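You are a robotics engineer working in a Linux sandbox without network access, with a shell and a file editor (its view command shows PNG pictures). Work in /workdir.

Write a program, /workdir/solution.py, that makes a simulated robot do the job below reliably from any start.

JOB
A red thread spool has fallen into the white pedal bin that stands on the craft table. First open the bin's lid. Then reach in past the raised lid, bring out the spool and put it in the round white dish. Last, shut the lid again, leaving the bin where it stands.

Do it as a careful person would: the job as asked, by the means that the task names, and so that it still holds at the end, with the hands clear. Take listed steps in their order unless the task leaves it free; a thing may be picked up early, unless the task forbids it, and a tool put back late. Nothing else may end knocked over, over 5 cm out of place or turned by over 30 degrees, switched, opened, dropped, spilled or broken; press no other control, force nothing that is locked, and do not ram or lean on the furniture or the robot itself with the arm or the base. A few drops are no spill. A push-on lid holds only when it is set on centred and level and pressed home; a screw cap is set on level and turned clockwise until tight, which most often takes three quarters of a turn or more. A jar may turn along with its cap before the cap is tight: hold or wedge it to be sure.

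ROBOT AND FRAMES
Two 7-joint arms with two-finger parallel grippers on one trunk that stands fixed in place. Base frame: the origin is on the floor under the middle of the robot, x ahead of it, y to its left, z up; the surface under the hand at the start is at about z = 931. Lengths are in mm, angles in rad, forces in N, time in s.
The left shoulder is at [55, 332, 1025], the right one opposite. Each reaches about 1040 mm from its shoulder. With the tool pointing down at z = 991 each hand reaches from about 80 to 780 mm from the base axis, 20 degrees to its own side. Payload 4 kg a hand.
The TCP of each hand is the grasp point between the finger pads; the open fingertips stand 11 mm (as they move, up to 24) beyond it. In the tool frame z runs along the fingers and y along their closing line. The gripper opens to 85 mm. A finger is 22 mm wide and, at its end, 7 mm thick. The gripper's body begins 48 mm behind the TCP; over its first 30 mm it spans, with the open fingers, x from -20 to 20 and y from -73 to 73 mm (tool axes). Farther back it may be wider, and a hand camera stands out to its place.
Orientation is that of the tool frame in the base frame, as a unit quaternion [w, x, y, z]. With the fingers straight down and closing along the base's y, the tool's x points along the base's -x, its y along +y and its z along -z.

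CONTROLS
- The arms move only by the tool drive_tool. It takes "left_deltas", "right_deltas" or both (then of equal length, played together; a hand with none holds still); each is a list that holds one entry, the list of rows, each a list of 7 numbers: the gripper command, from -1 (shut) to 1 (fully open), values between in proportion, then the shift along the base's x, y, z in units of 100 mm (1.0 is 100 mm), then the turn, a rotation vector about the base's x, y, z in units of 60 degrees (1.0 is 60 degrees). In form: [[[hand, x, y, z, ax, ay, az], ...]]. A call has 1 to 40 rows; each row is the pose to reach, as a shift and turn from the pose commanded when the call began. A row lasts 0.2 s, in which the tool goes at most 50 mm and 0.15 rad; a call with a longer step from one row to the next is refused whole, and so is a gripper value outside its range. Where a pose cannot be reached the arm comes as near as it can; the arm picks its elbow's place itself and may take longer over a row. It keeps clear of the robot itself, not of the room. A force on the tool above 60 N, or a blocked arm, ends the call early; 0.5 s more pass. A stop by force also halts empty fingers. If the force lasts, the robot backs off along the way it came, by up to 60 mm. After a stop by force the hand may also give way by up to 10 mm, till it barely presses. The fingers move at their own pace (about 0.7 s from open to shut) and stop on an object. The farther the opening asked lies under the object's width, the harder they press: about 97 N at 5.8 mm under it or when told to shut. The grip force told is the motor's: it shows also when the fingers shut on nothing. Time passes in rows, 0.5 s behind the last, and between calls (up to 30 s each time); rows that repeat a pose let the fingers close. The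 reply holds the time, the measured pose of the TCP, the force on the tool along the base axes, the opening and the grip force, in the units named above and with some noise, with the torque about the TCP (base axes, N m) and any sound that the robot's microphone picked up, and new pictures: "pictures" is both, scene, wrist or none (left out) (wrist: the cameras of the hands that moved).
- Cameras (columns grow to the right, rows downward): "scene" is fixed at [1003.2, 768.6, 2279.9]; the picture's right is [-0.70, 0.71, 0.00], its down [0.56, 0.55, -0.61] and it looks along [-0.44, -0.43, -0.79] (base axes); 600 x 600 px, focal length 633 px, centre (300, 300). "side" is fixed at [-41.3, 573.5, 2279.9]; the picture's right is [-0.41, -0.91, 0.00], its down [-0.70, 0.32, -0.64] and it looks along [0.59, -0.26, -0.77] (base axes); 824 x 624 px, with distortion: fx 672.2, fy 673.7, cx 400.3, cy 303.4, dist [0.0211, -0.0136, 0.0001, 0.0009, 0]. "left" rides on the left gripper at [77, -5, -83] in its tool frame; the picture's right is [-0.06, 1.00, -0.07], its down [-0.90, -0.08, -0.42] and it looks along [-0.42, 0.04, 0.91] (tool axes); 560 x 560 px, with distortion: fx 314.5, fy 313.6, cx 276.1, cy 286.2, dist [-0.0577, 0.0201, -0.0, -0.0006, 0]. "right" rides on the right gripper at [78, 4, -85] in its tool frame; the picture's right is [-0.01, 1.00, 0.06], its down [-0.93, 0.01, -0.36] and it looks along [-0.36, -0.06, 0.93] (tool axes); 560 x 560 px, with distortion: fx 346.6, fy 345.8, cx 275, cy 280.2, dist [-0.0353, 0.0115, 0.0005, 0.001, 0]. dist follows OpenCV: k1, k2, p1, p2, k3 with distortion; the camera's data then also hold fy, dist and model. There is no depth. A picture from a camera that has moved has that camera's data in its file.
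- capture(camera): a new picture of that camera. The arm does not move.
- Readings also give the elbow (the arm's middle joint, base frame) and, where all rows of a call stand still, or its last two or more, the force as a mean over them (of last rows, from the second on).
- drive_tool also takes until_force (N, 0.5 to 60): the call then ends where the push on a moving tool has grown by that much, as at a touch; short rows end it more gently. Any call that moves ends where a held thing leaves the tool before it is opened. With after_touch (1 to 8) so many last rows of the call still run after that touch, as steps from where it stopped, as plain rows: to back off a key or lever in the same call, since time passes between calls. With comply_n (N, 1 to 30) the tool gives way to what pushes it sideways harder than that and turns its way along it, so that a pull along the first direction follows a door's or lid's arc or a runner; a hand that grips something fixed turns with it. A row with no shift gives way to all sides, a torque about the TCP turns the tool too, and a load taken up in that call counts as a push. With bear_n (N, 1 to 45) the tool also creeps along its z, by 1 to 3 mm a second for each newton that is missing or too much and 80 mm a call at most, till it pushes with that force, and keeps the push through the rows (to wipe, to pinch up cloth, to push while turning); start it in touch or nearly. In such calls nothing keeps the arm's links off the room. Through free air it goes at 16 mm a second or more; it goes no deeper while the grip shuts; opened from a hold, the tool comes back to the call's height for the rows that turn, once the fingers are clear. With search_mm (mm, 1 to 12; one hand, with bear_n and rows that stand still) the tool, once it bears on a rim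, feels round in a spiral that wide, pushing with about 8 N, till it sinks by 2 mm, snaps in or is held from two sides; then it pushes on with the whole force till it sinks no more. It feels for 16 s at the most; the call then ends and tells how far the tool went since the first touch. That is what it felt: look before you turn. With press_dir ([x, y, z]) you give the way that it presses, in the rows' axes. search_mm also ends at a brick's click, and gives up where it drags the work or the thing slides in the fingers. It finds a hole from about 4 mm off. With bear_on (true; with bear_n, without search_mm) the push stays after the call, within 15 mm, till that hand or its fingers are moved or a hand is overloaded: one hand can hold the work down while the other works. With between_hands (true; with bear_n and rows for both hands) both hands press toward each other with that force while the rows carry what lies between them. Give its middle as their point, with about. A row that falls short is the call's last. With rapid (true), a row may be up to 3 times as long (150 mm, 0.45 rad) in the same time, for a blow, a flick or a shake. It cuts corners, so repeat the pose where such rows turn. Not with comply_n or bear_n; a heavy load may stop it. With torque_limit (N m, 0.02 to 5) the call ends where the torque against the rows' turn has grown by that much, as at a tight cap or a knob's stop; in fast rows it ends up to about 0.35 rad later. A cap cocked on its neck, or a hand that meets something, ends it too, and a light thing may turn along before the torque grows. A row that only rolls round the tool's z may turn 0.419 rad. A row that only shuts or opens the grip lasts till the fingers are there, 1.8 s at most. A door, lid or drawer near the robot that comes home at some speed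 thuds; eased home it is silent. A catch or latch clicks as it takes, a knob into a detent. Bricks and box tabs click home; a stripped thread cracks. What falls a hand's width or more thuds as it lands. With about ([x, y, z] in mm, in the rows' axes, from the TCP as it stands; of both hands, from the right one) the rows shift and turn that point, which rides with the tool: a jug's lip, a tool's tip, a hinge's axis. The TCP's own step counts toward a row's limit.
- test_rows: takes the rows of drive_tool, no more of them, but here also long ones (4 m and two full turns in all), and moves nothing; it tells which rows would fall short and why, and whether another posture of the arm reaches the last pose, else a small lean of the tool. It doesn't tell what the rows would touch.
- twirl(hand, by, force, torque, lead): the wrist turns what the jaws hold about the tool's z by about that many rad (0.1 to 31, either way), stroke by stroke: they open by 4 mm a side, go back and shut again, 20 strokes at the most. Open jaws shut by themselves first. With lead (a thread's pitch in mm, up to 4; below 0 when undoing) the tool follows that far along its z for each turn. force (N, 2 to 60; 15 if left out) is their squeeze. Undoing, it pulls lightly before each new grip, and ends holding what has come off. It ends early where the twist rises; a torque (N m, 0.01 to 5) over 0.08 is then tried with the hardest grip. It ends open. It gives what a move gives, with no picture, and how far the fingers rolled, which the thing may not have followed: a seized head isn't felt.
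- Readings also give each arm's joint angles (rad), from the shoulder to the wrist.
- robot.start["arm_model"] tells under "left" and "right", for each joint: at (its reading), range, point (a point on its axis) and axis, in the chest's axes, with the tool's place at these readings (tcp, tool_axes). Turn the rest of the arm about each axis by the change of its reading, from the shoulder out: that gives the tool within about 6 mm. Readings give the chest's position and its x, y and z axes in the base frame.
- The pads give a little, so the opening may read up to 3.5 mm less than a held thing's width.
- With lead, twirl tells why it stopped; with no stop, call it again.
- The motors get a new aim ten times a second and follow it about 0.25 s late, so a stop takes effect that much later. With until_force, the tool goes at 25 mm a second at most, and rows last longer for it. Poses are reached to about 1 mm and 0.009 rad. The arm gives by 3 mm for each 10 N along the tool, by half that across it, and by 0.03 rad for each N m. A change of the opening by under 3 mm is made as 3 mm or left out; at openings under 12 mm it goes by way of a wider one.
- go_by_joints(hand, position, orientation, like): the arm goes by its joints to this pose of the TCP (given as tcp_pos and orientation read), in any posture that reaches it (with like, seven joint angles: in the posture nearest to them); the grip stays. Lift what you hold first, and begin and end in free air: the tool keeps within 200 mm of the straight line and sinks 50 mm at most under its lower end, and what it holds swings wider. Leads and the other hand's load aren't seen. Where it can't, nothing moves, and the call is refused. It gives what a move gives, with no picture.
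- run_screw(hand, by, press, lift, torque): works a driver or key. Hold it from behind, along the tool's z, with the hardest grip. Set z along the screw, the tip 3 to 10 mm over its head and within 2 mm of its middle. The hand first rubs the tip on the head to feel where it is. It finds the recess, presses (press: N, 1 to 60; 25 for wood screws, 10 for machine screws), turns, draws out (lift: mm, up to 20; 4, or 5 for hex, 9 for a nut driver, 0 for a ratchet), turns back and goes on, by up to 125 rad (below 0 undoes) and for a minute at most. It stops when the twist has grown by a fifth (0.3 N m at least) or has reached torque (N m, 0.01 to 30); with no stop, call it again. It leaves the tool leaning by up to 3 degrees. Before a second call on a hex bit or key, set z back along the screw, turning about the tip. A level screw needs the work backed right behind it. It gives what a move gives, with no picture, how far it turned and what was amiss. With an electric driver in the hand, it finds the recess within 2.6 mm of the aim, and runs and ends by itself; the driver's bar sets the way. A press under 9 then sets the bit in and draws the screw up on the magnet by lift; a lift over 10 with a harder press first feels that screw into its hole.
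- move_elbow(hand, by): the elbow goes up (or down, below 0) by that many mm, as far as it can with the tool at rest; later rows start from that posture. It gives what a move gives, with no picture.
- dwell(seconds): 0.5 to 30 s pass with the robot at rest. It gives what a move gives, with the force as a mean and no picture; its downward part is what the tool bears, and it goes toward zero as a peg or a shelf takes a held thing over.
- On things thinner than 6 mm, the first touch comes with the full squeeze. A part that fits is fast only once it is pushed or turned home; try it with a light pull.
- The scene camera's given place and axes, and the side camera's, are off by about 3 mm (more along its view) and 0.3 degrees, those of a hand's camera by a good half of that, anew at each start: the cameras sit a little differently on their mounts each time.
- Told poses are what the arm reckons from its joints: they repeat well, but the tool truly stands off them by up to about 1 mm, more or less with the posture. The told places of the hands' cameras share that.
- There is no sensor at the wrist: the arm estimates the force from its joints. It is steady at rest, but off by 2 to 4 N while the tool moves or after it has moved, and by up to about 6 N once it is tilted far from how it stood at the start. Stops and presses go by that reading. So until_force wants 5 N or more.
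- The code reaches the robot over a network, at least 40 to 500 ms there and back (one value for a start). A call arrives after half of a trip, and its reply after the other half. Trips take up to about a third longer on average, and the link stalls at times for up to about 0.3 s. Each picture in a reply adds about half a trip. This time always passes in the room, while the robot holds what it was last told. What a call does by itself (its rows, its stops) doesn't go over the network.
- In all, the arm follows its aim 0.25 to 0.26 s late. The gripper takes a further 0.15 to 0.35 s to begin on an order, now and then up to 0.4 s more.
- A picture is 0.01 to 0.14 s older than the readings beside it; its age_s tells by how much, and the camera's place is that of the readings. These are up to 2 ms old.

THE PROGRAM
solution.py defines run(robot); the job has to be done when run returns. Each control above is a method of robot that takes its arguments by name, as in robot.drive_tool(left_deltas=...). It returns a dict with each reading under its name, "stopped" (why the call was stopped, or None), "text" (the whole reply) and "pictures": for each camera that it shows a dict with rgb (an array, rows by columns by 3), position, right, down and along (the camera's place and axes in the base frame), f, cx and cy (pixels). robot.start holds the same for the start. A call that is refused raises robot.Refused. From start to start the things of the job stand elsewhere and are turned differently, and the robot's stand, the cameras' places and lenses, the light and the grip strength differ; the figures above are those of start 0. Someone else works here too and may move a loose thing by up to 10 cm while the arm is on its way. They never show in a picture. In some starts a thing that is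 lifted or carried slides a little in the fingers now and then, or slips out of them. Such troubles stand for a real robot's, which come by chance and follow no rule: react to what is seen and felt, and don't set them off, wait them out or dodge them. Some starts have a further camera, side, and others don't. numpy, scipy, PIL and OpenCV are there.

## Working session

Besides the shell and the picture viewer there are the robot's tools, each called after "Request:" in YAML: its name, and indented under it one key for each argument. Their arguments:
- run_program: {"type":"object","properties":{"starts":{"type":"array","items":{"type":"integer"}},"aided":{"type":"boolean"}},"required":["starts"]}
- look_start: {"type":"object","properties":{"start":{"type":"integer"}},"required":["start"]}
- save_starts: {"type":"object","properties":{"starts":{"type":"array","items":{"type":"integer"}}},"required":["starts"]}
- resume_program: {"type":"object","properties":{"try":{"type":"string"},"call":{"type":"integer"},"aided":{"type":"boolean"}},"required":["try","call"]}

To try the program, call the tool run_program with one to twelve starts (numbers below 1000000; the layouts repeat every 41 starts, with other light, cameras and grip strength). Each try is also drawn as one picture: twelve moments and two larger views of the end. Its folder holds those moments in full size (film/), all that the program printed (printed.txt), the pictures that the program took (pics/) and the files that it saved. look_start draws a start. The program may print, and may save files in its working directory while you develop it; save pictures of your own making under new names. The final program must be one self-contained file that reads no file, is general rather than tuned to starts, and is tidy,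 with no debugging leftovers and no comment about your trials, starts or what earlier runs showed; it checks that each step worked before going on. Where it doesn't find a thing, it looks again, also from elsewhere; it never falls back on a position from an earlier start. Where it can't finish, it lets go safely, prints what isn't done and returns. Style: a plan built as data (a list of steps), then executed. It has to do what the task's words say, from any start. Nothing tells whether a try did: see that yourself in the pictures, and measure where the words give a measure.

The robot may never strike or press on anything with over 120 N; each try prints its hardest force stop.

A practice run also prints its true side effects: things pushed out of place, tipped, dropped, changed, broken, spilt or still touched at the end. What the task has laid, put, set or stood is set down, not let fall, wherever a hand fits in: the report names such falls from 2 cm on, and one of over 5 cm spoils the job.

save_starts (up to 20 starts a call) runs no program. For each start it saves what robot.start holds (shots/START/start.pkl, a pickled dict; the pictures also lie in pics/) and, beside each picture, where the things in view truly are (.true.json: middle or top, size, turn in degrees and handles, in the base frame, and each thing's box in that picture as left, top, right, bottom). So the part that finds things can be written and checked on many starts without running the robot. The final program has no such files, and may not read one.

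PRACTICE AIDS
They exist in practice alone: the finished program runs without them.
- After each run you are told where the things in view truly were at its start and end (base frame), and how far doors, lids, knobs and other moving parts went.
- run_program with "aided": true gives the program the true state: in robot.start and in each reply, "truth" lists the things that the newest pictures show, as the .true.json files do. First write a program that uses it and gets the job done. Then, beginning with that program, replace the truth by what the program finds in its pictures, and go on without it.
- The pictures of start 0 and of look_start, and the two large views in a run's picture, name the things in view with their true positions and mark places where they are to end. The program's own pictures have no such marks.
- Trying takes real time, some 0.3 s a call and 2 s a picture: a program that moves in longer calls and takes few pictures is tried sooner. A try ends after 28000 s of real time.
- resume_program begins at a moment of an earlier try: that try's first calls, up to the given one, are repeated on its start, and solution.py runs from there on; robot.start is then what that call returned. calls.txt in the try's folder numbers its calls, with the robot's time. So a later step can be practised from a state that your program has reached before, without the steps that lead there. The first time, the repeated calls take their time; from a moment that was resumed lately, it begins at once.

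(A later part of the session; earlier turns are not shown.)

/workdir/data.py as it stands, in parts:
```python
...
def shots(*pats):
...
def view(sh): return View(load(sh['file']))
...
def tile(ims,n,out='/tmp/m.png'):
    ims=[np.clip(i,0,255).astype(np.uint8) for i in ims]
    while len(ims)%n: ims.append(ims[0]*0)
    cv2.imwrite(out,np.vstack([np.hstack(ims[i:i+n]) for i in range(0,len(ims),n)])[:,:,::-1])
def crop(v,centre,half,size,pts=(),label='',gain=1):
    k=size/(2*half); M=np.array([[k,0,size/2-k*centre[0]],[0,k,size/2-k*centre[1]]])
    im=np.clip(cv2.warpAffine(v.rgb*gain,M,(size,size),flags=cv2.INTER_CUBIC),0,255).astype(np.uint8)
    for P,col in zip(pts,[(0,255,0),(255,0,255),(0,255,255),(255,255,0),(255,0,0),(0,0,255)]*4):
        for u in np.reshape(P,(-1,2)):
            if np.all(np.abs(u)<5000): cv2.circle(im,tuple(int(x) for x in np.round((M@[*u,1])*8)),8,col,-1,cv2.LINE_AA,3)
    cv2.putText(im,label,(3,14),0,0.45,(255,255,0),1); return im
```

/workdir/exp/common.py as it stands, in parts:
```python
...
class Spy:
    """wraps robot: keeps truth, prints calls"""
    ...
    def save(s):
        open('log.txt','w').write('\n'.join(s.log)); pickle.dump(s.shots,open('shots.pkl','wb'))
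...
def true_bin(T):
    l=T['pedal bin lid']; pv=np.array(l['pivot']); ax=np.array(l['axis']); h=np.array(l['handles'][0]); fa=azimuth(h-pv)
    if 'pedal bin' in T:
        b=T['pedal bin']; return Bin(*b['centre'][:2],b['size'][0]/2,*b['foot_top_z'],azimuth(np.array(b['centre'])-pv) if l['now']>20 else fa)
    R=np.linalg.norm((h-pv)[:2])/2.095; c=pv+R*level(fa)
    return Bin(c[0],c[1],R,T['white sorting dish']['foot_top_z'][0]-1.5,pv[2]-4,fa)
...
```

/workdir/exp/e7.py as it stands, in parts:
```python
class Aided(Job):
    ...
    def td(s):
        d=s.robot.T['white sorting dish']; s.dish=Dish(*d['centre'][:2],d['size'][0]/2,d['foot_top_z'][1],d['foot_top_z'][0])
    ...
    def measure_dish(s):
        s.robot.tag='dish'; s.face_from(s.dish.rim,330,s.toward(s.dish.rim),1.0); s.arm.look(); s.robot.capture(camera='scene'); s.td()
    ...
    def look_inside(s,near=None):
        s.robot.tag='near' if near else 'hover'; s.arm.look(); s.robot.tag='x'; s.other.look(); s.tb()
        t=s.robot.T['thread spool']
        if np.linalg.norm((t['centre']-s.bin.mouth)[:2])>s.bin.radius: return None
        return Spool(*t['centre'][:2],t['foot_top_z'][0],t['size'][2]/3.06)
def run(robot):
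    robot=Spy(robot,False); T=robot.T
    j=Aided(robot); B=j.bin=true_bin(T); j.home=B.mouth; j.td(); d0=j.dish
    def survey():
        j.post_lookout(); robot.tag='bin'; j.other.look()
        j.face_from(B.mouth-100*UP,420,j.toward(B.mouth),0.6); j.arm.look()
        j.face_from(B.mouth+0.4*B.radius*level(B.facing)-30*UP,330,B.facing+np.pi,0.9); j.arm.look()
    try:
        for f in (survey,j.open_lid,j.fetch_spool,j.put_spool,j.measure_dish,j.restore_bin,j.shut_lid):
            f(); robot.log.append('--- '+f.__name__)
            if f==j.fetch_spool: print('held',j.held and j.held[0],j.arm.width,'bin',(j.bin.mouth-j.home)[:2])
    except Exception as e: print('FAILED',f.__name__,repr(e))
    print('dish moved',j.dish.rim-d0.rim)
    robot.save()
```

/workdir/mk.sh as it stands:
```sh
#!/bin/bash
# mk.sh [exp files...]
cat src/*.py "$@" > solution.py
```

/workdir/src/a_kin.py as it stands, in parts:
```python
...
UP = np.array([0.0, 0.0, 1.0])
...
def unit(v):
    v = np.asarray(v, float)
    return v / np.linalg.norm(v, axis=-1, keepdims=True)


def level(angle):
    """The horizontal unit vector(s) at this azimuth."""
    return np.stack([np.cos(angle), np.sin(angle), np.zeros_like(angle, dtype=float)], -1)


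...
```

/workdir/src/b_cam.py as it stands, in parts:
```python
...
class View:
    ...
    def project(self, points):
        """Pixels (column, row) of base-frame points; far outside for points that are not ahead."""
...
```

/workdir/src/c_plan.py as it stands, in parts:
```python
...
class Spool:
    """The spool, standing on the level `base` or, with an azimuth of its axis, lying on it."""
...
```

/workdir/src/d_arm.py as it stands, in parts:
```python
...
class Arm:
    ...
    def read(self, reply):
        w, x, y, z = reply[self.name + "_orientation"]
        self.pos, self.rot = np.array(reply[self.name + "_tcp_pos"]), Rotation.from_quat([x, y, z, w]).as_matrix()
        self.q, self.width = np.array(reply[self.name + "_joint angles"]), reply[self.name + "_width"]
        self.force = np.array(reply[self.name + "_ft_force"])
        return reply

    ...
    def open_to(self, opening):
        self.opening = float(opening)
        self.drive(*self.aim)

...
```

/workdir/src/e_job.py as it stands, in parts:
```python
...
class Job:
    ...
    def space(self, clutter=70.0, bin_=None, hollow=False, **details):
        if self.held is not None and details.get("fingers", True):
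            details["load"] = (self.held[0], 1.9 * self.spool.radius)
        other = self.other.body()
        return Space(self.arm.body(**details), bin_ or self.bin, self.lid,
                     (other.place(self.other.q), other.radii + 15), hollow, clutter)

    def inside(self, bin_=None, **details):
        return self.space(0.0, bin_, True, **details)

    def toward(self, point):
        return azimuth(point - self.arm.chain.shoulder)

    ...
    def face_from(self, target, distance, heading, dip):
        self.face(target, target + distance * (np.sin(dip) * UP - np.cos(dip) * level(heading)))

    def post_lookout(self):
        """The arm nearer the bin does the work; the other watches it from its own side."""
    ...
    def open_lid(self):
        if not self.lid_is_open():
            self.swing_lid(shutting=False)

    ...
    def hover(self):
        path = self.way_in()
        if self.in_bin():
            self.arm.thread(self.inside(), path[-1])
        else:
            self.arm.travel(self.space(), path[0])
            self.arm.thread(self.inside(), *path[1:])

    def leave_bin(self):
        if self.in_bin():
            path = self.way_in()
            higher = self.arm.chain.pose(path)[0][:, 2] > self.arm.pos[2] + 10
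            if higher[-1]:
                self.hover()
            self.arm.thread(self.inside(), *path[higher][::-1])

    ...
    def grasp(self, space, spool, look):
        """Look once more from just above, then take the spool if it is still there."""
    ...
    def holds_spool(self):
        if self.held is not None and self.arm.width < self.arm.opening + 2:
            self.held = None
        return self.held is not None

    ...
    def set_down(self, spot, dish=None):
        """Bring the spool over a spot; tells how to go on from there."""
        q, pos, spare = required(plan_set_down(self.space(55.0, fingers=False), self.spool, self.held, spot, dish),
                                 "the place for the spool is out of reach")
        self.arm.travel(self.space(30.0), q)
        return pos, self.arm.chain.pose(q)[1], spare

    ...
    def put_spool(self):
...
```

View /tmp/m.png

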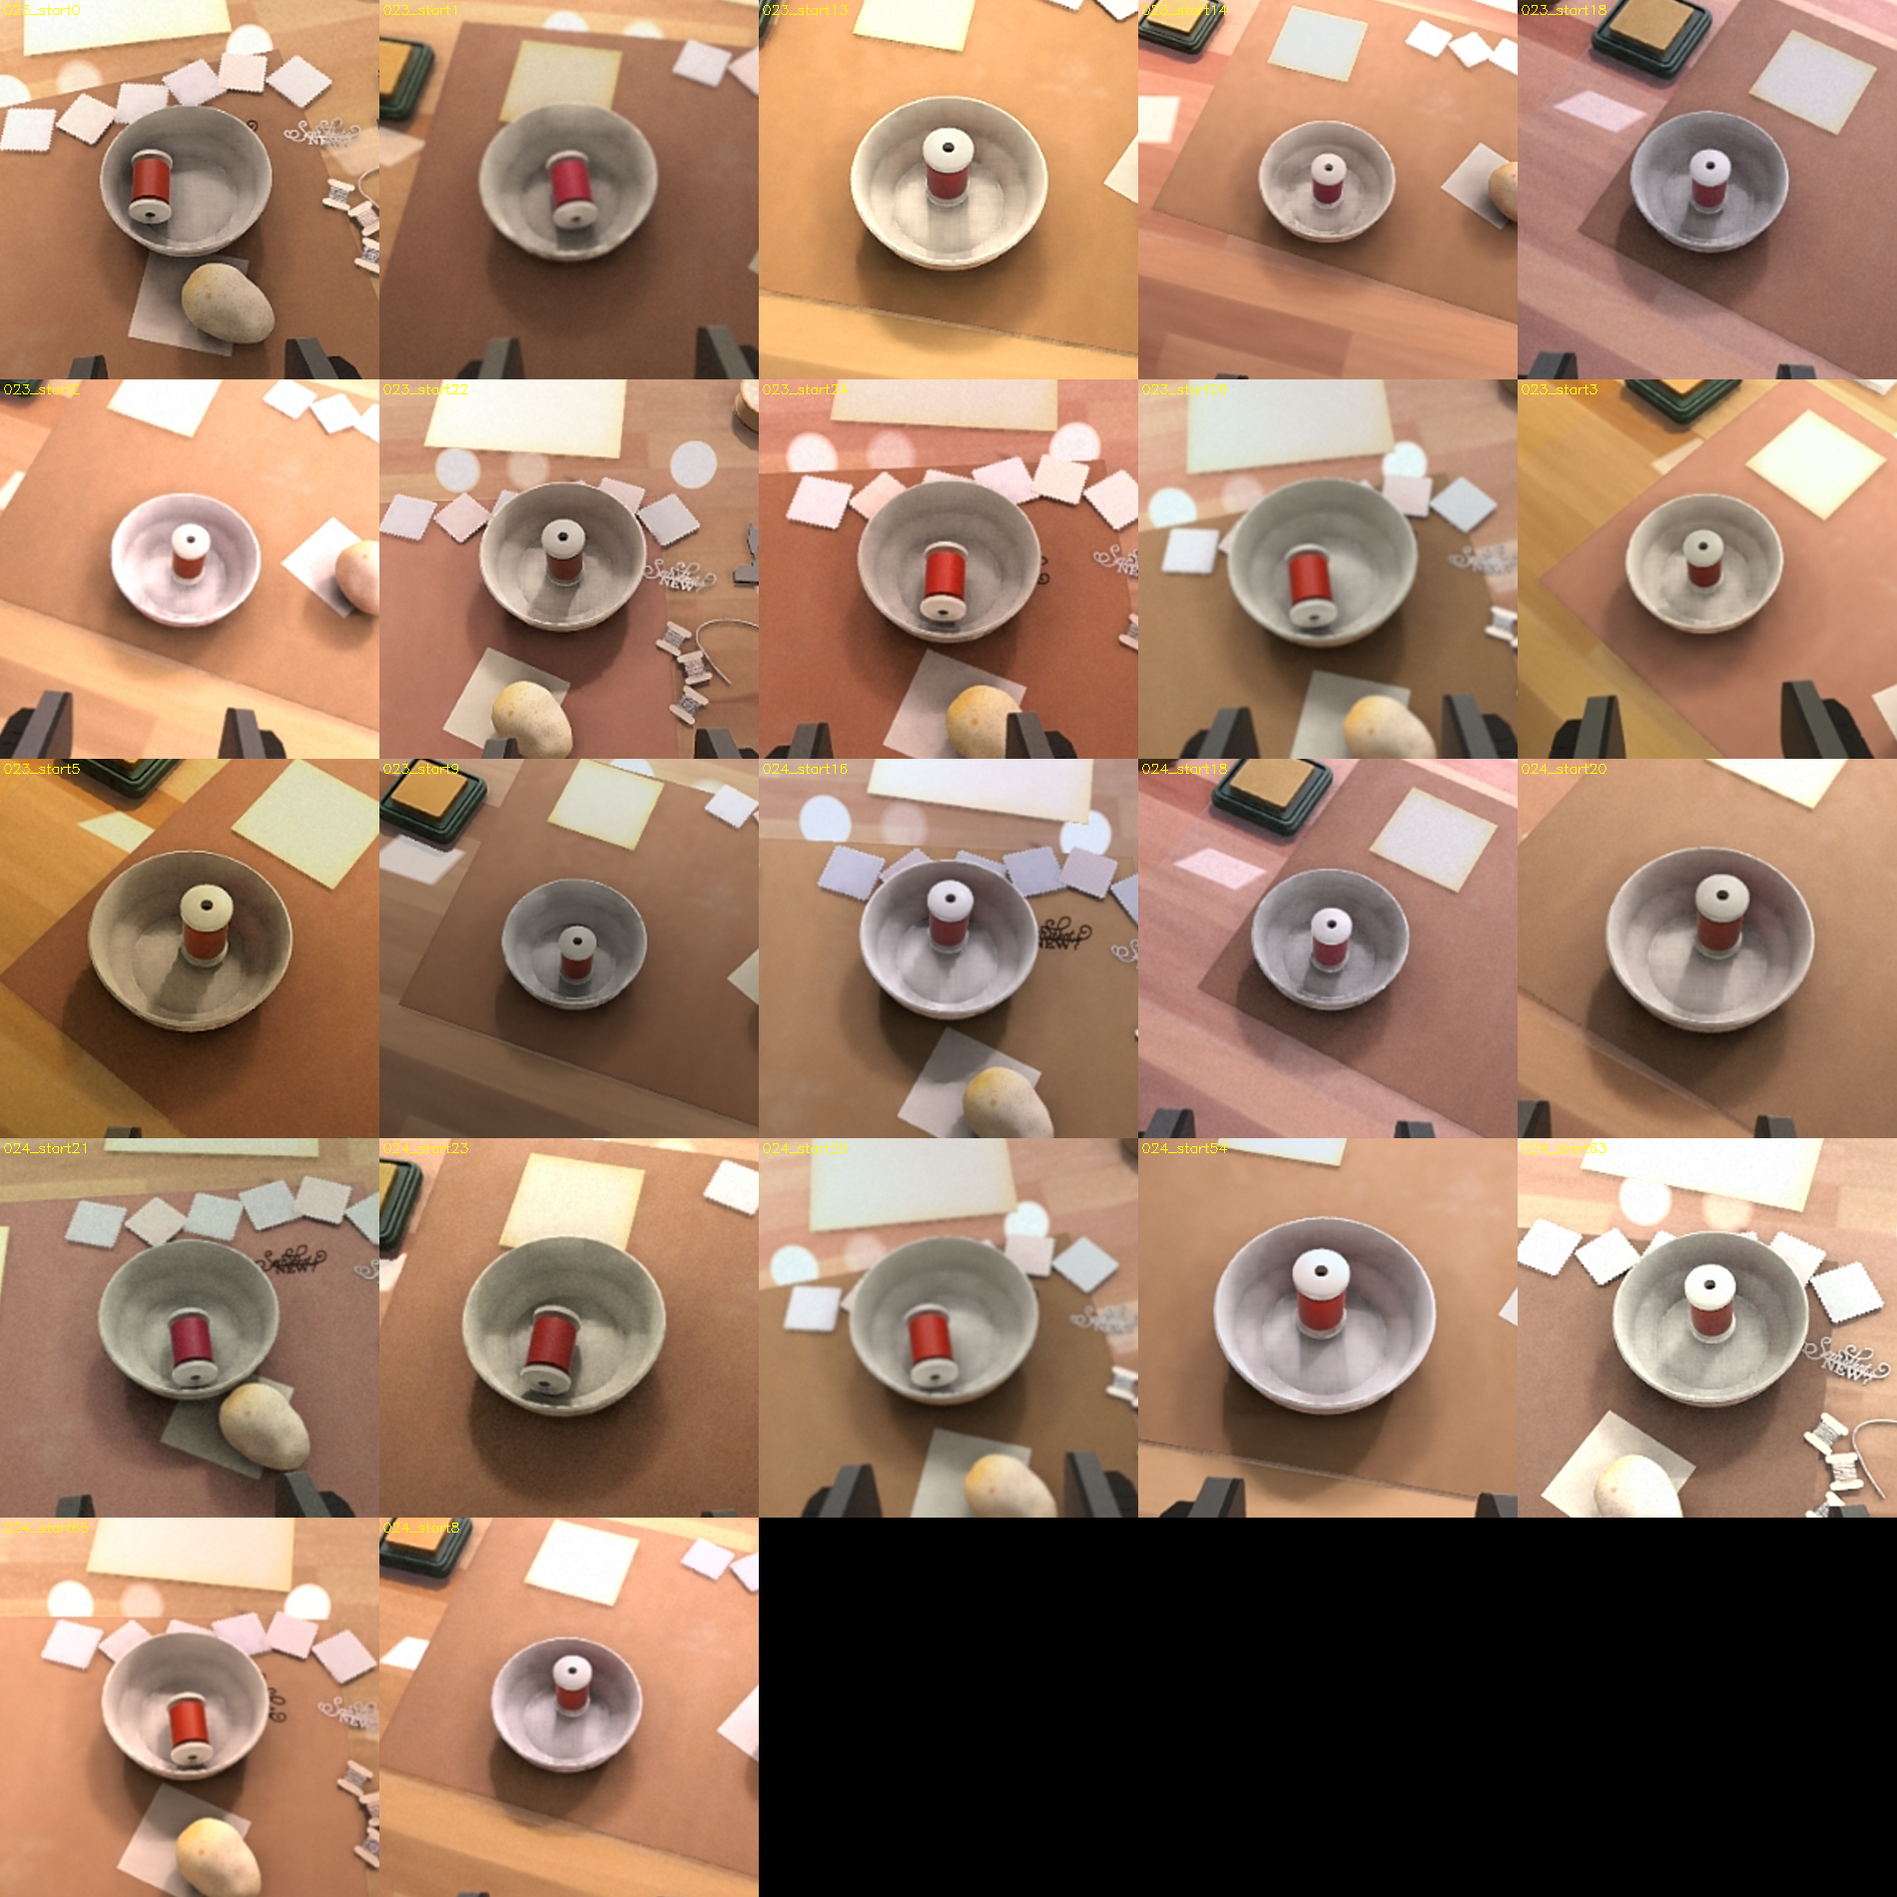

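```bash
cd /workdir && python - <<'E'
s=open('exp/e7.py').read()
a=s[:s.index('def run(')]
a=a.replace("return Spool(*t['centre'][:2],t['foot_top_z'][0],t['size'][2]/3.06)","return tspool(t)")
a+='''
def tspool(t):
    r=t['size'][2]/3.06
    if abs(t['tilt']-90)>45: return Spool(*t['centre'][:2],t['centre'][2]-1.53*r,r)
    return Spool(*t['centre'][:2],t['centre'][2]-r,r,np.radians(t['yaw']+90))
'''
open('exp/aided.py','w').write(a)
open('exp/e8.py','w').write('''
def run(robot):
    robot=Spy(robot,False); T=robot.T
    j=Aided(robot); B=j.bin=true_bin(T); j.home=B.mouth; j.td(); d0=j.dish
    try:
        j.post_lookout(); j.open_lid(); arm=j.arm
        for k in range(3):
            arm.open_to(48); j.hover(); sp=j.look_inside(); print(k,T['thread spool'])
            j.grasp(j.inside(),sp,j.look_inside); print('held',j.held,arm.width)
            if k<2 and j.holds_spool():
                j.hover(); arm.open_to(48); j.held=None; robot.dwell(seconds=3)
        j.leave_bin()
        if j.holds_spool():
            mid=j.dish.floor+unit((B.mouth-j.dish.floor)*[1,1,0])*150
            j.set_down(mid+100*UP); arm.open_to(48); j.held=None; robot.dwell(seconds=3)
            robot.tag='table'; robot.capture(camera='scene'); arm.look(); j.other.look(); print(T['thread spool'])
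            c=np.array(T['thread spool']['centre'])
            j.face_from(c,330,j.toward(c),1.0); arm.look()
            def look(n): robot.tag='tablenear'; arm.look(); return tspool(T['thread spool'])
            j.grasp(j.space(0.0),tspool(T['thread spool']),look); print('held',j.held,arm.width)
            j.put_spool(); j.measure_dish()
    except Exception as e: print('FAILED',repr(e))
    robot.save()
''')
E
./mk.sh exp/common.py exp/aided.py exp/e8.py
```

```text
(no output)
```

Request:
run_program:
  starts: [0,2,3,5,9,12,14,18]
  aided: true

```text
start 0: the program ran to its end; ended at 109 s after 50 calls; force stops 0; side effects: none; picture: runs/025_start0/film.png
truly, at the start (base frame, mm): pedal bin lid middle [526.0, 542.0, 1329.0], turned to -0.0 degrees (shut 0.0, open 94.0); white sorting dish middle [932.0, 132.0, 950.0], turned -119.0 degrees; hello stamp middle [600.0, -401.0, 944.0], turned -96.0 degrees; brown powdered gift tag middle [613.0, -464.0, 931.0], turned -91.0 degrees; thanks stamp middle [664.0, -394.0, 944.0], turned -89.0 degrees; grey powdered gift tag middle [615.0, -518.0, 931.0], turned -95.0 degrees; pedal bin middle [527.0, 543.0, 1120.0], turned -31.0 degrees; pedal middle [440.0, 399.0, 973.0], turned to 0.0 degrees (shut 0.0, open 6.0); black ink pad lid middle [765.0, -386.0, 947.0], turned -104.0 degrees; black ink pad middle [765.0, -386.0, 940.0], turned -104.0 degrees
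truly, at the end (base frame, mm): pedal bin lid middle [612.0, 686.0, 1454.0], turned to 94.0 degrees (shut 0.0, open 94.0); thread spool middle [552.0, 491.0, 971.0], turned -154.0 degrees; white sorting dish middle [932.0, 132.0, 950.0], turned -119.0 degrees; pedal bin middle [527.0, 543.0, 1120.0], turned -31.0 degrees; pedal middle [440.0, 399.0, 972.0], turned to 0.4 degrees (shut 0.0, open 6.0); black fine-liner pen middle [759.0, 694.0, 936.0], turned -94.0 degrees; fine-liner cap middle [819.0, 689.0, 937.0], turned -94.0 degrees; oblong card blank middle [709.0, 824.0, 931.0], turned -89.0 degrees
truly, parts that move: pedal bin lid turns from 0 (shut) to 94 (open) degrees: -0 at the start, -0 to 94 on the way, 94 at the end; pedal turns from 0 (shut) to 6 (open) degrees: 0 at the start, 0 to 0.4 on the way, 0.4 at the end
0 {'name': 'thread spool', 'centre': [527.0, 543.0, 978.0], 'size': [28.0, 28.0, 43.0], 'yaw': -91.0, 'tilt': 0, 'foot_top_z': [957.0, 1000.0]}
held None 48.4
1 {'name': 'thread spool', 'centre': [595.0, 573.0, 978.0], 'size': [28.0, 28.0, 43.0], 'yaw': -89.0, 'tilt': 0, 'foot_top_z': [957.0, 1000.0]}
held (array([-0.4 , -0.  , 39.11]), array([ 0.03,  0.  , -1.  ])) 27.5
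2 {'name': 'thread spool', 'centre': [552.0, 491.0, 971.0], 'size': [28.0, 28.0, 43.0], 'yaw': -154.0, 'tilt': 90, 'foot_top_z': [954.0, 987.0]}
FAILED Failed("the fingers can't get at the spool")

start 2: the program ran to its end; ended at 150 s after 62 calls; force stops 0; side effects: thread spool was dropped, not set down; picture: runs/025_start2/film.png
truly, at the start (base frame, mm): pedal bin lid middle [602.0, 436.0, 1234.0], turned to -0.0 degrees (shut 0.0, open 94.0); white sorting dish middle [863.0, 218.0, 891.0], turned 19.0 degrees; pedal middle [577.0, 288.0, 912.0], turned to -0.0 degrees (shut 0.0, open 6.0); pedal bin middle [602.0, 437.0, 1045.0], turned -9.0 degrees; hello stamp middle [734.0, -409.0, 886.0], turned -90.0 degrees
truly, at the end (base frame, mm): pedal bin lid middle [627.0, 583.0, 1345.0], turned to 94.0 degrees (shut 0.0, open 94.0); thread spool middle [622.0, 454.0, 910.0], turned -85.0 degrees; white sorting dish middle [863.0, 218.0, 891.0], turned 19.0 degrees; pedal bin middle [602.0, 437.0, 1045.0], turned -9.0 degrees; pedal middle [577.0, 288.0, 912.0], turned to -0.0 degrees (shut 0.0, open 6.0)
truly, parts that move: pedal bin lid turns from 0 (shut) to 94 (open) degrees: -0 at the start, -0 to 94 on the way, 94 at the end; pedal turns from 0 (shut) to 6 (open) degrees: -0 at the start, -0 to -0 on the way, -0 at the end
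0 {'name': 'thread spool', 'centre': [602.0, 437.0, 917.0], 'size': [25.0, 25.0, 39.0], 'yaw': -69.0, 'tilt': 0, 'foot_top_z': [897.0, 936.0]}
held (array([-0.18,  0.  , 22.64]), array([ 0.07, -0.  , -1.  ])) 24.5
1 {'name': 'thread spool', 'centre': [602.0, 430.0, 917.0], 'size': [25.0, 25.0, 39.0], 'yaw': -70.0, 'tilt': 0, 'foot_top_z': [897.0, 936.0]}
held (array([-0.12, -0.  , 21.93]), array([ 0.06, -0.  , -1.  ])) 24.5
2 {'name': 'thread spool', 'centre': [622.0, 454.0, 910.0], 'size': [25.0, 25.0, 39.0], 'yaw': -85.0, 'tilt': 90, 'foot_top_z': [893.0, 927.0]}
held None 48.5

start 3: the program ran to its end; ended at 160 s after 61 calls; force stops 0; side effects: none; picture: runs/025_start3/film.png
truly, at the start (base frame, mm): pedal bin lid middle [654.0, -133.0, 1155.0], turned to -0.0 degrees (shut 0.0, open 94.0); white sorting dish middle [746.0, -447.0, 814.0], turned 8.0 degrees; pedal middle [531.0, -218.0, 835.0], turned to 0.0 degrees (shut 0.0, open 6.0); pedal bin middle [654.0, -133.0, 967.0], turned -56.0 degrees
truly, at the end (base frame, mm): pedal bin lid middle [776.0, -49.0, 1266.0], turned to 94.0 degrees (shut 0.0, open 94.0); thread spool middle [669.0, -116.0, 833.0], turned -48.0 degrees; white sorting dish middle [746.0, -447.0, 814.0], turned 8.0 degrees; pedal bin middle [654.0, -133.0, 967.0], turned -56.0 degrees; pedal middle [531.0, -218.0, 831.0], turned to 0.9 degrees (shut 0.0, open 6.0)
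truly, parts that move: pedal bin lid turns from 0 (shut) to 94 (open) degrees: -0 at the start, -0 to 94 on the way, 94 at the end; pedal turns from 0 (shut) to 6 (open) degrees: 0 at the start, 0 to 0.9 on the way, 0.9 at the end
0 {'name': 'thread spool', 'centre': [654.0, -133.0, 840.0], 'size': [25.0, 25.0, 38.0], 'yaw': -116.0, 'tilt': 0, 'foot_top_z': [821.0, 858.0]}
held (array([ 0.21, -0.  , 22.04]), array([ 0.05, -0.  , -1.  ])) 23.9
1 {'name': 'thread spool', 'centre': [670.0, -116.0, 833.0], 'size': [25.0, 25.0, 38.0], 'yaw': -48.0, 'tilt': 90, 'foot_top_z': [817.0, 848.0]}
held None 48.1
2 {'name': 'thread spool', 'centre': [669.0, -116.0, 833.0], 'size': [25.0, 25.0, 38.0], 'yaw': -48.0, 'tilt': 90, 'foot_top_z': [818.0, 848.0]}
held None 48.1

start 5: the program ran to its end; ended at 136 s after 59 calls; force stops 0; side effects: thread spool was dropped, not set down; picture: runs/025_start5/film.png
truly, at the start (base frame, mm): pedal bin lid middle [601.0, 301.0, 1096.0], turned to -0.0 degrees (shut 0.0, open 94.0); white sorting dish middle [888.0, 149.0, 799.0], turned -41.0 degrees; pedal bin middle [602.0, 301.0, 931.0], turned -43.0 degrees; pedal middle [505.0, 198.0, 815.0], turned to -0.0 degrees (shut 0.0, open 6.0)
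truly, at the end (base frame, mm): pedal bin lid middle [693.0, 399.0, 1202.0], turned to 91.5 degrees (shut 0.0, open 94.0); thread spool middle [566.0, 323.0, 815.0], turned -128.0 degrees; white sorting dish middle [888.0, 149.0, 799.0], turned -41.0 degrees; pedal bin middle [602.0, 301.0, 931.0], turned -43.0 degrees; pedal middle [505.0, 198.0, 815.0], turned to -0.0 degrees (shut 0.0, open 6.0); black fine-liner pen middle [723.0, 481.0, 786.0], turned -56.0 degrees
truly, parts that move: pedal bin lid turns from 0 (shut) to 94 (open) degrees: -0 at the start, -0 to 91.5 on the way, 91.5 at the end; pedal turns from 0 (shut) to 6 (open) degrees: -0 at the start, -0 to -0 on the way, -0 at the end
0 {'name': 'thread spool', 'centre': [602.0, 301.0, 822.0], 'size': [26.0, 26.0, 40.0], 'yaw': -103.0, 'tilt': 0, 'foot_top_z': [802.0, 842.0]}
held (array([-0.16, -0.  , 22.95]), array([ 0.08,  0.  , -1.  ])) 25.6
1 {'name': 'thread spool', 'centre': [566.0, 323.0, 815.0], 'size': [26.0, 26.0, 40.0], 'yaw': -128.0, 'tilt': 90, 'foot_top_z': [798.0, 833.0]}
held None 48.1
2 {'name': 'thread spool', 'centre': [566.0, 323.0, 815.0], 'size': [26.0, 26.0, 40.0], 'yaw': -128.0, 'tilt': 90, 'foot_top_z': [797.0, 833.0]}
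held None 48.1

start 9: the program ran to its end; ended at 139 s after 57 calls; force stops 0; side effects: thread spool was dropped, not set down; picture: runs/025_start9/film.png
truly, at the start (base frame, mm): pedal bin lid middle [666.0, -236.0, 1102.0], turned to -0.0 degrees (shut 0.0, open 94.0); white sorting dish middle [707.0, -560.0, 805.0], turned 104.0 degrees; pedal middle [529.0, -230.0, 822.0], turned to -0.0 degrees (shut 0.0, open 6.0); pedal bin middle [667.0, -236.0, 937.0], turned -93.0 degrees
truly, at the end (base frame, mm): pedal bin lid middle [782.0, -235.0, 1206.0], turned to 82.5 degrees (shut 0.0, open 94.0); thread spool middle [620.0, -245.0, 821.0], turned -79.0 degrees; white sorting dish middle [707.0, -560.0, 805.0], turned 104.0 degrees; pedal bin middle [670.0, -242.0, 937.0], turned -86.0 degrees; pedal middle [532.0, -251.0, 822.0], turned to -0.0 degrees (shut 0.0, open 6.0); black fine-liner pen middle [894.0, -211.0, 793.0], turned -119.0 degrees
truly, parts that move: pedal bin lid turns from 0 (shut) to 94 (open) degrees: -0 at the start, -0 to 92.1 on the way, 82.5 at the end; pedal turns from 0 (shut) to 6 (open) degrees: -0 at the start, -0 to 0.8 on the way, -0 at the end
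0 {'name': 'thread spool', 'centre': [667.0, -236.0, 828.0], 'size': [25.0, 25.0, 38.0], 'yaw': -153.0, 'tilt': 0, 'foot_top_z': [809.0, 847.0]}
held (array([-0.38,  0.  , 22.68]), array([ 0.1 , -0.  , -0.99])) 24.4
1 {'name': 'thread spool', 'centre': [615.0, -246.0, 821.0], 'size': [25.0, 25.0, 38.0], 'yaw': -76.0, 'tilt': 90, 'foot_top_z': [805.0, 837.0]}
held (array([-1.94,  0.  , 14.38]), array([ 0.99, -0.  , -0.16])) 18.7
2 {'name': 'thread spool', 'centre': [620.0, -246.0, 821.0], 'size': [25.0, 25.0, 38.0], 'yaw': -79.0, 'tilt': 90, 'foot_top_z': [804.0, 838.0]}
held None 48.0

start 12: the program ran to its end; ended at 157 s after 72 calls; force stops 0; side effects: thread spool was dropped, not set down; picture: runs/025_start12/film.png
truly, at the start (base frame, mm): pedal bin lid middle [625.0, 297.0, 1147.0], turned to -0.0 degrees (shut 0.0, open 94.0); white sorting dish middle [907.0, 34.0, 827.0], turned 155.0 degrees; pedal bin middle [626.0, 298.0, 970.0], turned -18.0 degrees; pedal middle [585.0, 170.0, 847.0], turned to -0.0 degrees (shut 0.0, open 6.0)
truly, at the end (base frame, mm): pedal bin lid middle [664.0, 419.0, 1246.0], turned to 91.5 degrees (shut 0.0, open 94.0); white sorting dish middle [907.0, 34.0, 827.0], turned 155.0 degrees; pedal middle [585.0, 170.0, 847.0], turned to -0.0 degrees (shut 0.0, open 6.0); egg-shaped blending sponge middle [882.0, -88.0, 830.0]; brown craft sheet middle [932.0, 3.0, 811.0], turned -97.0 degrees; small square card middle [898.0, -72.0, 812.0], turned -121.0 degrees; pedal bin middle [626.0, 298.0, 970.0], turned -18.0 degrees; clear table mat middle [995.0, -14.0, 811.0], turned -95.0 degrees; blue thread bobbin middle [886.0, -186.0, 812.0], turned -134.0 degrees; large square card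 middle [1025.0, 95.0, 812.0], turned -97.0 degrees; fine-liner cap middle [814.0, 356.0, 816.0], turned -150.0 degrees; pink thread bobbin middle [909.0, -193.0, 813.0], turned -81.0 degrees; grey thread bobbin middle [931.0, -184.0, 813.0], turned -128.0 degrees; lilac flowered swatch middle [1050.0, -7.0, 812.0], turned -112.0 degrees; black word cut-out middle [1001.0, -130.0, 812.0], turned -96.0 degrees; pink flowered swatch middle [1044.0, -48.0, 813.0], turned -50.0 degrees
truly, parts that move: pedal bin lid turns from 0 (shut) to 94 (open) degrees: -0 at the start, -0 to 91.5 on the way, 91.5 at the end; pedal turns from 0 (shut) to 6 (open) degrees: -0 at the start, -0 to -0 on the way, -0 at the end; embossing folder lid turns from 0 (shut) to 180 (open) degrees: -0 at the start, -0 to -0 on the way, -0 at the end
0 {'name': 'thread spool', 'centre': [626.0, 298.0, 852.0], 'size': [25.0, 25.0, 38.0], 'yaw': -78.0, 'tilt': 0, 'foot_top_z': [833.0, 871.0]}
held None 48.4
1 {'name': 'thread spool', 'centre': [677.0, 328.0, 852.0], 'size': [25.0, 25.0, 38.0], 'yaw': -96.0, 'tilt': 0, 'foot_top_z': [833.0, 871.0]}
held (array([-0.68,  0.  , 21.53]), array([-0.25, -0.  , -0.97])) 24.2
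2 {'name': 'thread spool', 'centre': [614.0, 298.0, 852.0], 'size': [25.0, 25.0, 38.0], 'yaw': 43.0, 'tilt': 0, 'foot_top_z': [833.0, 871.0]}
held (array([ 0.07, -0.  , 21.63]), array([ 0.05,  0.  , -1.  ])) 24.6
{'name': 'thread spool', 'centre': [472.0, -151.0, 823.0], 'size': [25.0, 25.0, 38.0], 'yaw': 59.0, 'tilt': 90, 'foot_top_z': [808.0, 837.0]}
held None 48.0
FAILED TypeError("'NoneType' object is not subscriptable")

start 14: the program ran to its end; ended at 151 s after 57 calls; force stops 0; side effects: thread spool was dropped, not set down; picture: runs/025_start14/film.png
truly, at the start (base frame, mm): pedal bin lid middle [690.0, -234.0, 1110.0], turned to -0.0 degrees (shut 0.0, open 94.0); white sorting dish middle [771.0, -545.0, 801.0], turned -148.0 degrees; pedal middle [557.0, -265.0, 819.0], turned to -0.0 degrees (shut 0.0, open 6.0); pedal bin middle [691.0, -234.0, 939.0], turned -77.0 degrees
truly, at the end (base frame, mm): pedal bin lid middle [817.0, -205.0, 1212.0], turned to 91.1 degrees (shut 0.0, open 94.0); thread spool middle [705.0, -234.0, 819.0], turned -84.0 degrees; white sorting dish middle [771.0, -545.0, 801.0], turned -148.0 degrees; pedal bin middle [691.0, -234.0, 939.0], turned -77.0 degrees; pedal middle [557.0, -265.0, 819.0], turned to -0.0 degrees (shut 0.0, open 6.0); black fine-liner pen middle [898.0, -237.0, 789.0], turned -145.0 degrees; fine-liner cap middle [927.0, -281.0, 790.0], turned -145.0 degrees
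truly, parts that move: pedal bin lid turns from 0 (shut) to 94 (open) degrees: -0 at the start, -0 to 91.1 on the way, 91.1 at the end; pedal turns from 0 (shut) to 6 (open) degrees: -0 at the start, -0 to -0 on the way, -0 at the end
0 {'name': 'thread spool', 'centre': [691.0, -234.0, 825.0], 'size': [25.0, 25.0, 39.0], 'yaw': -137.0, 'tilt': 0, 'foot_top_z': [806.0, 845.0]}
held (array([-0.38,  0.  , 22.18]), array([ 0.1 , -0.  , -0.99])) 25.2
1 {'name': 'thread spool', 'centre': [705.0, -234.0, 819.0], 'size': [25.0, 25.0, 39.0], 'yaw': -84.0, 'tilt': 90, 'foot_top_z': [801.0, 836.0]}
held None 48.4
2 {'name': 'thread spool', 'centre': [705.0, -234.0, 819.0], 'size': [25.0, 25.0, 39.0], 'yaw': -84.0, 'tilt': 90, 'foot_top_z': [801.0, 836.0]}
held None 48.4

start 18: the program ran to its end; ended at 79 s after 33 calls; force stops 0; side effects: none; picture: runs/025_start18/film.png
truly, at the start (base frame, mm): pedal bin lid middle [711.0, -112.0, 1222.0], turned to -0.0 degrees (shut 0.0, open 94.0); white sorting dish middle [844.0, -397.0, 873.0], turned -133.0 degrees; pedal middle [586.0, -191.0, 895.0], turned to 0.0 degrees (shut 0.0, open 6.0); pedal bin middle [712.0, -112.0, 1029.0], turned -58.0 degrees
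truly, at the end (base frame, mm): pedal bin lid middle [836.0, -33.0, 1331.0], turned to 94.0 degrees (shut 0.0, open 94.0); thread spool middle [766.0, -82.0, 893.0], turned -66.0 degrees; white sorting dish middle [844.0, -397.0, 873.0], turned -133.0 degrees; pedal bin middle [712.0, -112.0, 1029.0], turned -58.0 degrees; pedal middle [586.0, -191.0, 893.0], turned to 0.4 degrees (shut 0.0, open 6.0); black fine-liner pen middle [961.0, -103.0, 860.0], turned -105.0 degrees; fine-liner cap middle [1011.0, -118.0, 861.0], turned -105.0 degrees; oblong card blank middle [995.0, -13.0, 856.0], turned -126.0 degrees
truly, parts that move: pedal bin lid turns from 0 (shut) to 94 (open) degrees: -0 at the start, -0 to 94 on the way, 94 at the end; pedal turns from 0 (shut) to 6 (open) degrees: 0 at the start, 0 to 0.4 on the way, 0.4 at the end
0 {'name': 'thread spool', 'centre': [712.0, -112.0, 899.0], 'size': [26.0, 26.0, 40.0], 'yaw': -118.0, 'tilt': 0, 'foot_top_z': [880.0, 919.0]}
held (array([-0.06,  0.  , 29.95]), array([ 0.13, -0.  , -0.99])) 25.2
1 {'name': 'thread spool', 'centre': [766.0, -82.0, 893.0], 'size': [26.0, 26.0, 40.0], 'yaw': -66.0, 'tilt': 90, 'foot_top_z': [876.0, 910.0]}
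FAILED Failed("the fingers can't get at the spool")
```

```bash
cd /workdir && for s in 3 9; do tail -32 runs/025_start$s/log.txt | cut -c1-150 | grep -v capture; echo; done; cat > t1.py <<'E'
from cal import *
D=[d for d in shots('025*') if d['tag'] in('hover','near','table','tablenear') and d['T']['thread spool']['tilt']>45]
print(len(D))
ims=[]
for d in D[:25]:
    v=view(d); g=110/np.percentile(v.rgb,90) if 'table' not in d['tag'] else 1; t=d['T']['thread spool']; c=np.array(t['centre'])
    ims.append(crop(v,v.project(c),70,300,[v.project(c+np.outer([-30,30],level(np.radians(t['yaw']+90))))],d['run']+d['tag']+' g%.1f'%g,g))
tile(ims,5)
E
python t1.py
```

```text
29 drive r 10 t 79.6 [ 646. -137. 1021.] F [-1.0, -0.4, 1.5] w 23.9 q [ 0.32  0.71 -0.    0.9   0.    1.44 -0.  ]  
30 drive r 1 t 81.2 [ 646. -137. 1021.] F [-1.0, -0.2, 1.6] w 48.1 q [ 0.32  0.72 -0.    0.9   0.    1.44 -0.  ]  ['heard: thud']
32 drive r 1 t 85.8 [ 646. -137. 1021.] F [-1.0, -0.2, 1.6] w 48.1 q [ 0.32  0.72 -0.    0.9   0.    1.44 -0.  ]  
33 drive r 1 t 87.3 [ 646. -137. 1021.] F [-1.1, -0.2, 1.6] w 48.1 q [ 0.32  0.72 -0.    0.9   0.    1.44 -0.  ]  
36 drive r 35 t 95.8 [ 670. -116.  890.] F [-1.8, 0.0, 1.6] w 48.1 q [ 0.53  0.97  0.53  0.87 -0.44  1.39 -2.54]  
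37 go_by r  t 98.1 [ 670. -116.  890.] F [-2.3, -1.1, 0.7] w 48.1 q [ 0.34  0.94  0.    0.86 -0.    1.34 -2.74]  
40 drive r 2 t 99.9 [ 670. -115.  881.] F [-0.2, -0.4, 1.2] w 48.1 q [ 0.34  0.95  0.    0.88 -0.    1.31 -2.74]  
41 drive r 9 t 102.5 [ 670. -115.  846.] F [-2.2, 0.2, 1.4] w 48.1 q [ 0.34  0.98  0.01  0.93 -0.01  1.23 -2.74]  
42 drive r 1 t 104.0 [ 670. -116.  847.] F [-2.0, -0.2, 0.7] w 16.9 q [ 0.34  0.98  0.01  0.93 -0.01  1.23 -2.74]  
43 drive r 1 t 105.3 [ 670. -116.  847.] F [-2.0, -0.3, 0.7] w 48.1 q [ 0.34  0.98  0.01  0.93 -0.01  1.23 -2.74]  
44 drive r 8 t 107.6 [ 670. -115.  891.] F [-1.2, -0.5, 2.2] w 48.1 q [ 0.34  0.94  0.02  0.86 -0.02  1.34 -2.74]  
45 drive r 1 t 108.6 [ 669. -115.  890.] F [-1.3, -0.5, 2.2] w 48.1 q [ 0.34  0.94  0.02  0.86 -0.02  1.34 -2.74]  
46 drive r 35 t 116.9 [ 645. -135. 1021.] F [-0.6, 0.2, 1.5] w 48.1 q [ 0.1   0.77 -0.56  0.89  0.4   1.48 -0.21]  
47 go_by r  t 119.3 [ 645. -136. 1021.] F [-0.8, -0.4, 0.9] w 48.1 q [ 0.32  0.72 -0.    0.9   0.    1.44  0.  ]  
50 drive r 35 t 127.8 [ 668. -116.  890.] F [-0.1, -0.3, 1.1] w 48.1 q [ 0.53  0.97  0.53  0.88 -0.44  1.39 -2.54]  
51 go_by r  t 130.1 [ 668. -115.  891.] F [-0.3, -0.1, 1.0] w 48.1 q [ 0.34  0.94  0.    0.86  0.    1.34 -2.75]  
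54 drive r 2 t 131.9 [ 669. -116.  880.] F [-0.8, -0.5, 1.6] w 48.1 q [ 0.34  0.95  0.    0.89  0.    1.31 -2.74]  
55 drive r 9 t 134.4 [ 669. -116.  846.] F [-0.6, 0.3, 1.9] w 48.1 q [ 0.34  0.98  0.01  0.94 -0.    1.23 -2.74]  
56 drive r 1 t 135.8 [ 669. -116.  846.] F [-0.6, 0.2, 2.0] w 16.9 q [ 0.34  0.98  0.01  0.94 -0.    1.23 -2.74]  
57 drive r 1 t 137.3 [ 669. -116.  846.] F [-0.5, 0.2, 1.9] w 48.1 q [ 0.34  0.98  0.01  0.94 -0.    1.23 -2.74]  
58 drive r 8 t 139.7 [ 669. -116.  890.] F [-0.4, 0.4, 0.0] w 48.1 q [ 0.34  0.94  0.02  0.87 -0.01  1.33 -2.74]  
59 drive r 35 t 148.6 [ 646. -136. 1020.] F [-1.5, -0.1, 2.0] w 48.1 q [ 0.1   0.78 -0.57  0.88  0.41  1.49 -0.21]  
60 go_by r  t 151.0 [ 645. -136. 1021.] F [-2.4, 0.3, 1.2] w 48.1 q [ 0.32  0.71 -0.01  0.9   0.01  1.44 -0.  ]  
61 drive r 18 t 160.1 [ 655. -132. 1227.] F [-0.1, -1.2, 4.1] w 48.1 q [ 0.3   0.44 -0.02  0.84  0.01  1.36 -0.  ]  

26 drive r 2 t 63.3 [ 665. -236.  884.] F [0.1, 0.4, 0.7] w 48.4 q [ 0.15  0.78 -0.01  1.23  0.    1.03  0.  ]  
27 drive r 9 t 65.8 [ 665. -236.  850.] F [-0.4, 0.2, 0.8] w 48.4 q [ 0.15  0.82 -0.01  1.27  0.    0.95  0.  ]  
28 drive r 1 t 67.7 [ 665. -236.  851.] F [0.0, 0.5, 3.0] w 24.4 q [ 0.15  0.82 -0.    1.27  0.    0.95  0.  ]  
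29 drive r 8 t 70.1 [ 664. -236.  895.] F [-0.1, -1.3, 0.1] w 24.4 q [ 0.15  0.76 -0.01  1.22  0.    1.05  0.  ]  
30 drive r 10 t 76.0 [ 647. -238. 1009.] F [0.2, -0.7, -0.3] w 24.0 q [ 0.15  0.69 -0.    0.97  0.    1.44  0.  ]  
31 drive r 1 t 77.4 [ 647. -238. 1009.] F [0.1, -0.4, 0.0] w 48.0 q [ 0.15  0.69 -0.    0.97  0.    1.44  0.  ]  ['heard: thud']
33 drive r 1 t 82.1 [ 647. -238. 1009.] F [0.3, -0.5, -0.2] w 48.0 q [ 0.15  0.69 -0.    0.97  0.    1.44  0.  ]  
34 drive r 1 t 83.5 [ 647. -238. 1009.] F [0.1, -0.4, -0.1] w 48.0 q [ 0.15  0.69 -0.    0.97  0.    1.44  0.  ]  
37 drive r 12 t 90.4 [ 619. -244.  879.] F [-0.2, -1.4, 1.0] w 48.0 q [ 0.15  0.87 -0.02  1.08  0.03  1.36  0.07]  
40 drive r 2 t 92.3 [ 618. -244.  869.] F [-0.9, -1.3, 0.3] w 48.0 q [ 0.15  0.88 -0.02  1.09  0.03  1.34  0.07]  
41 drive r 9 t 94.8 [ 619. -244.  834.] F [-0.6, 0.0, 1.1] w 48.0 q [ 0.15  0.91 -0.02  1.13  0.03  1.26  0.07]  
42 drive r 1 t 96.6 [ 618. -243.  835.] F [-2.3, 2.4, 2.0] w 20.5 q [ 0.15  0.92 -0.02  1.12  0.02  1.26  0.07]  
43 drive r 8 t 99.1 [ 620. -244.  881.] F [-0.7, 0.7, 0.4] w 18.7 q [ 0.15  0.86 -0.02  1.08  0.03  1.36  0.08] stopped in row 8 (right hand): the hel
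44 drive r 1 t 100.6 [ 620. -244.  881.] F [-0.8, 0.2, 0.1] w 48.0 q [ 0.15  0.86 -0.02  1.07  0.03  1.36  0.07]  
45 drive r 11 t 107.2 [ 647. -239. 1009.] F [-0.1, -0.9, -1.3] w 48.0 q [ 0.15  0.7  -0.    0.96  0.    1.46 -0.  ]  
48 drive r 12 t 114.0 [ 623. -246.  878.] F [-0.9, 0.5, 0.7] w 48.0 q [ 0.14  0.87 -0.01  1.07  0.01  1.35  0.04]  
51 drive r 2 t 115.9 [ 623. -246.  868.] F [-0.8, 0.0, 1.6] w 48.0 q [ 0.14  0.88 -0.01  1.09  0.01  1.32  0.04]  
52 drive r 9 t 118.4 [ 623. -246.  834.] F [-0.4, 0.3, -0.2] w 48.0 q [ 0.14  0.92 -0.01  1.12  0.01  1.25  0.04]  
53 drive r 1 t 119.7 [ 623. -244.  834.] F [-2.4, 1.8, 0.3] w 18.7 q [ 0.14  0.92 -0.01  1.12  0.01  1.25  0.04]  
54 drive r 1 t 121.3 [ 624. -245.  834.] F [-0.8, 0.0, 0.3] w 48.0 q [ 0.14  0.92 -0.01  1.12  0.01  1.25  0.04]  
55 drive r 8 t 123.6 [ 624. -245.  879.] F [-1.0, -0.1, -0.2] w 48.0 q [ 0.14  0.87 -0.02  1.07  0.01  1.35  0.04]  
56 drive r 12 t 130.9 [ 650. -244. 1009.] F [-1.6, -0.5, 0.0] w 48.0 q [ 0.14  0.71 -0.01  0.95  0.    1.45  0.  ]  
57 drive r 15 t 138.5 [ 660. -244. 1176.] F [-0.3, -0.8, -1.2] w 48.0 q [ 0.13  0.48 -0.01  0.87  0.    1.44  0.  ]  

25
```

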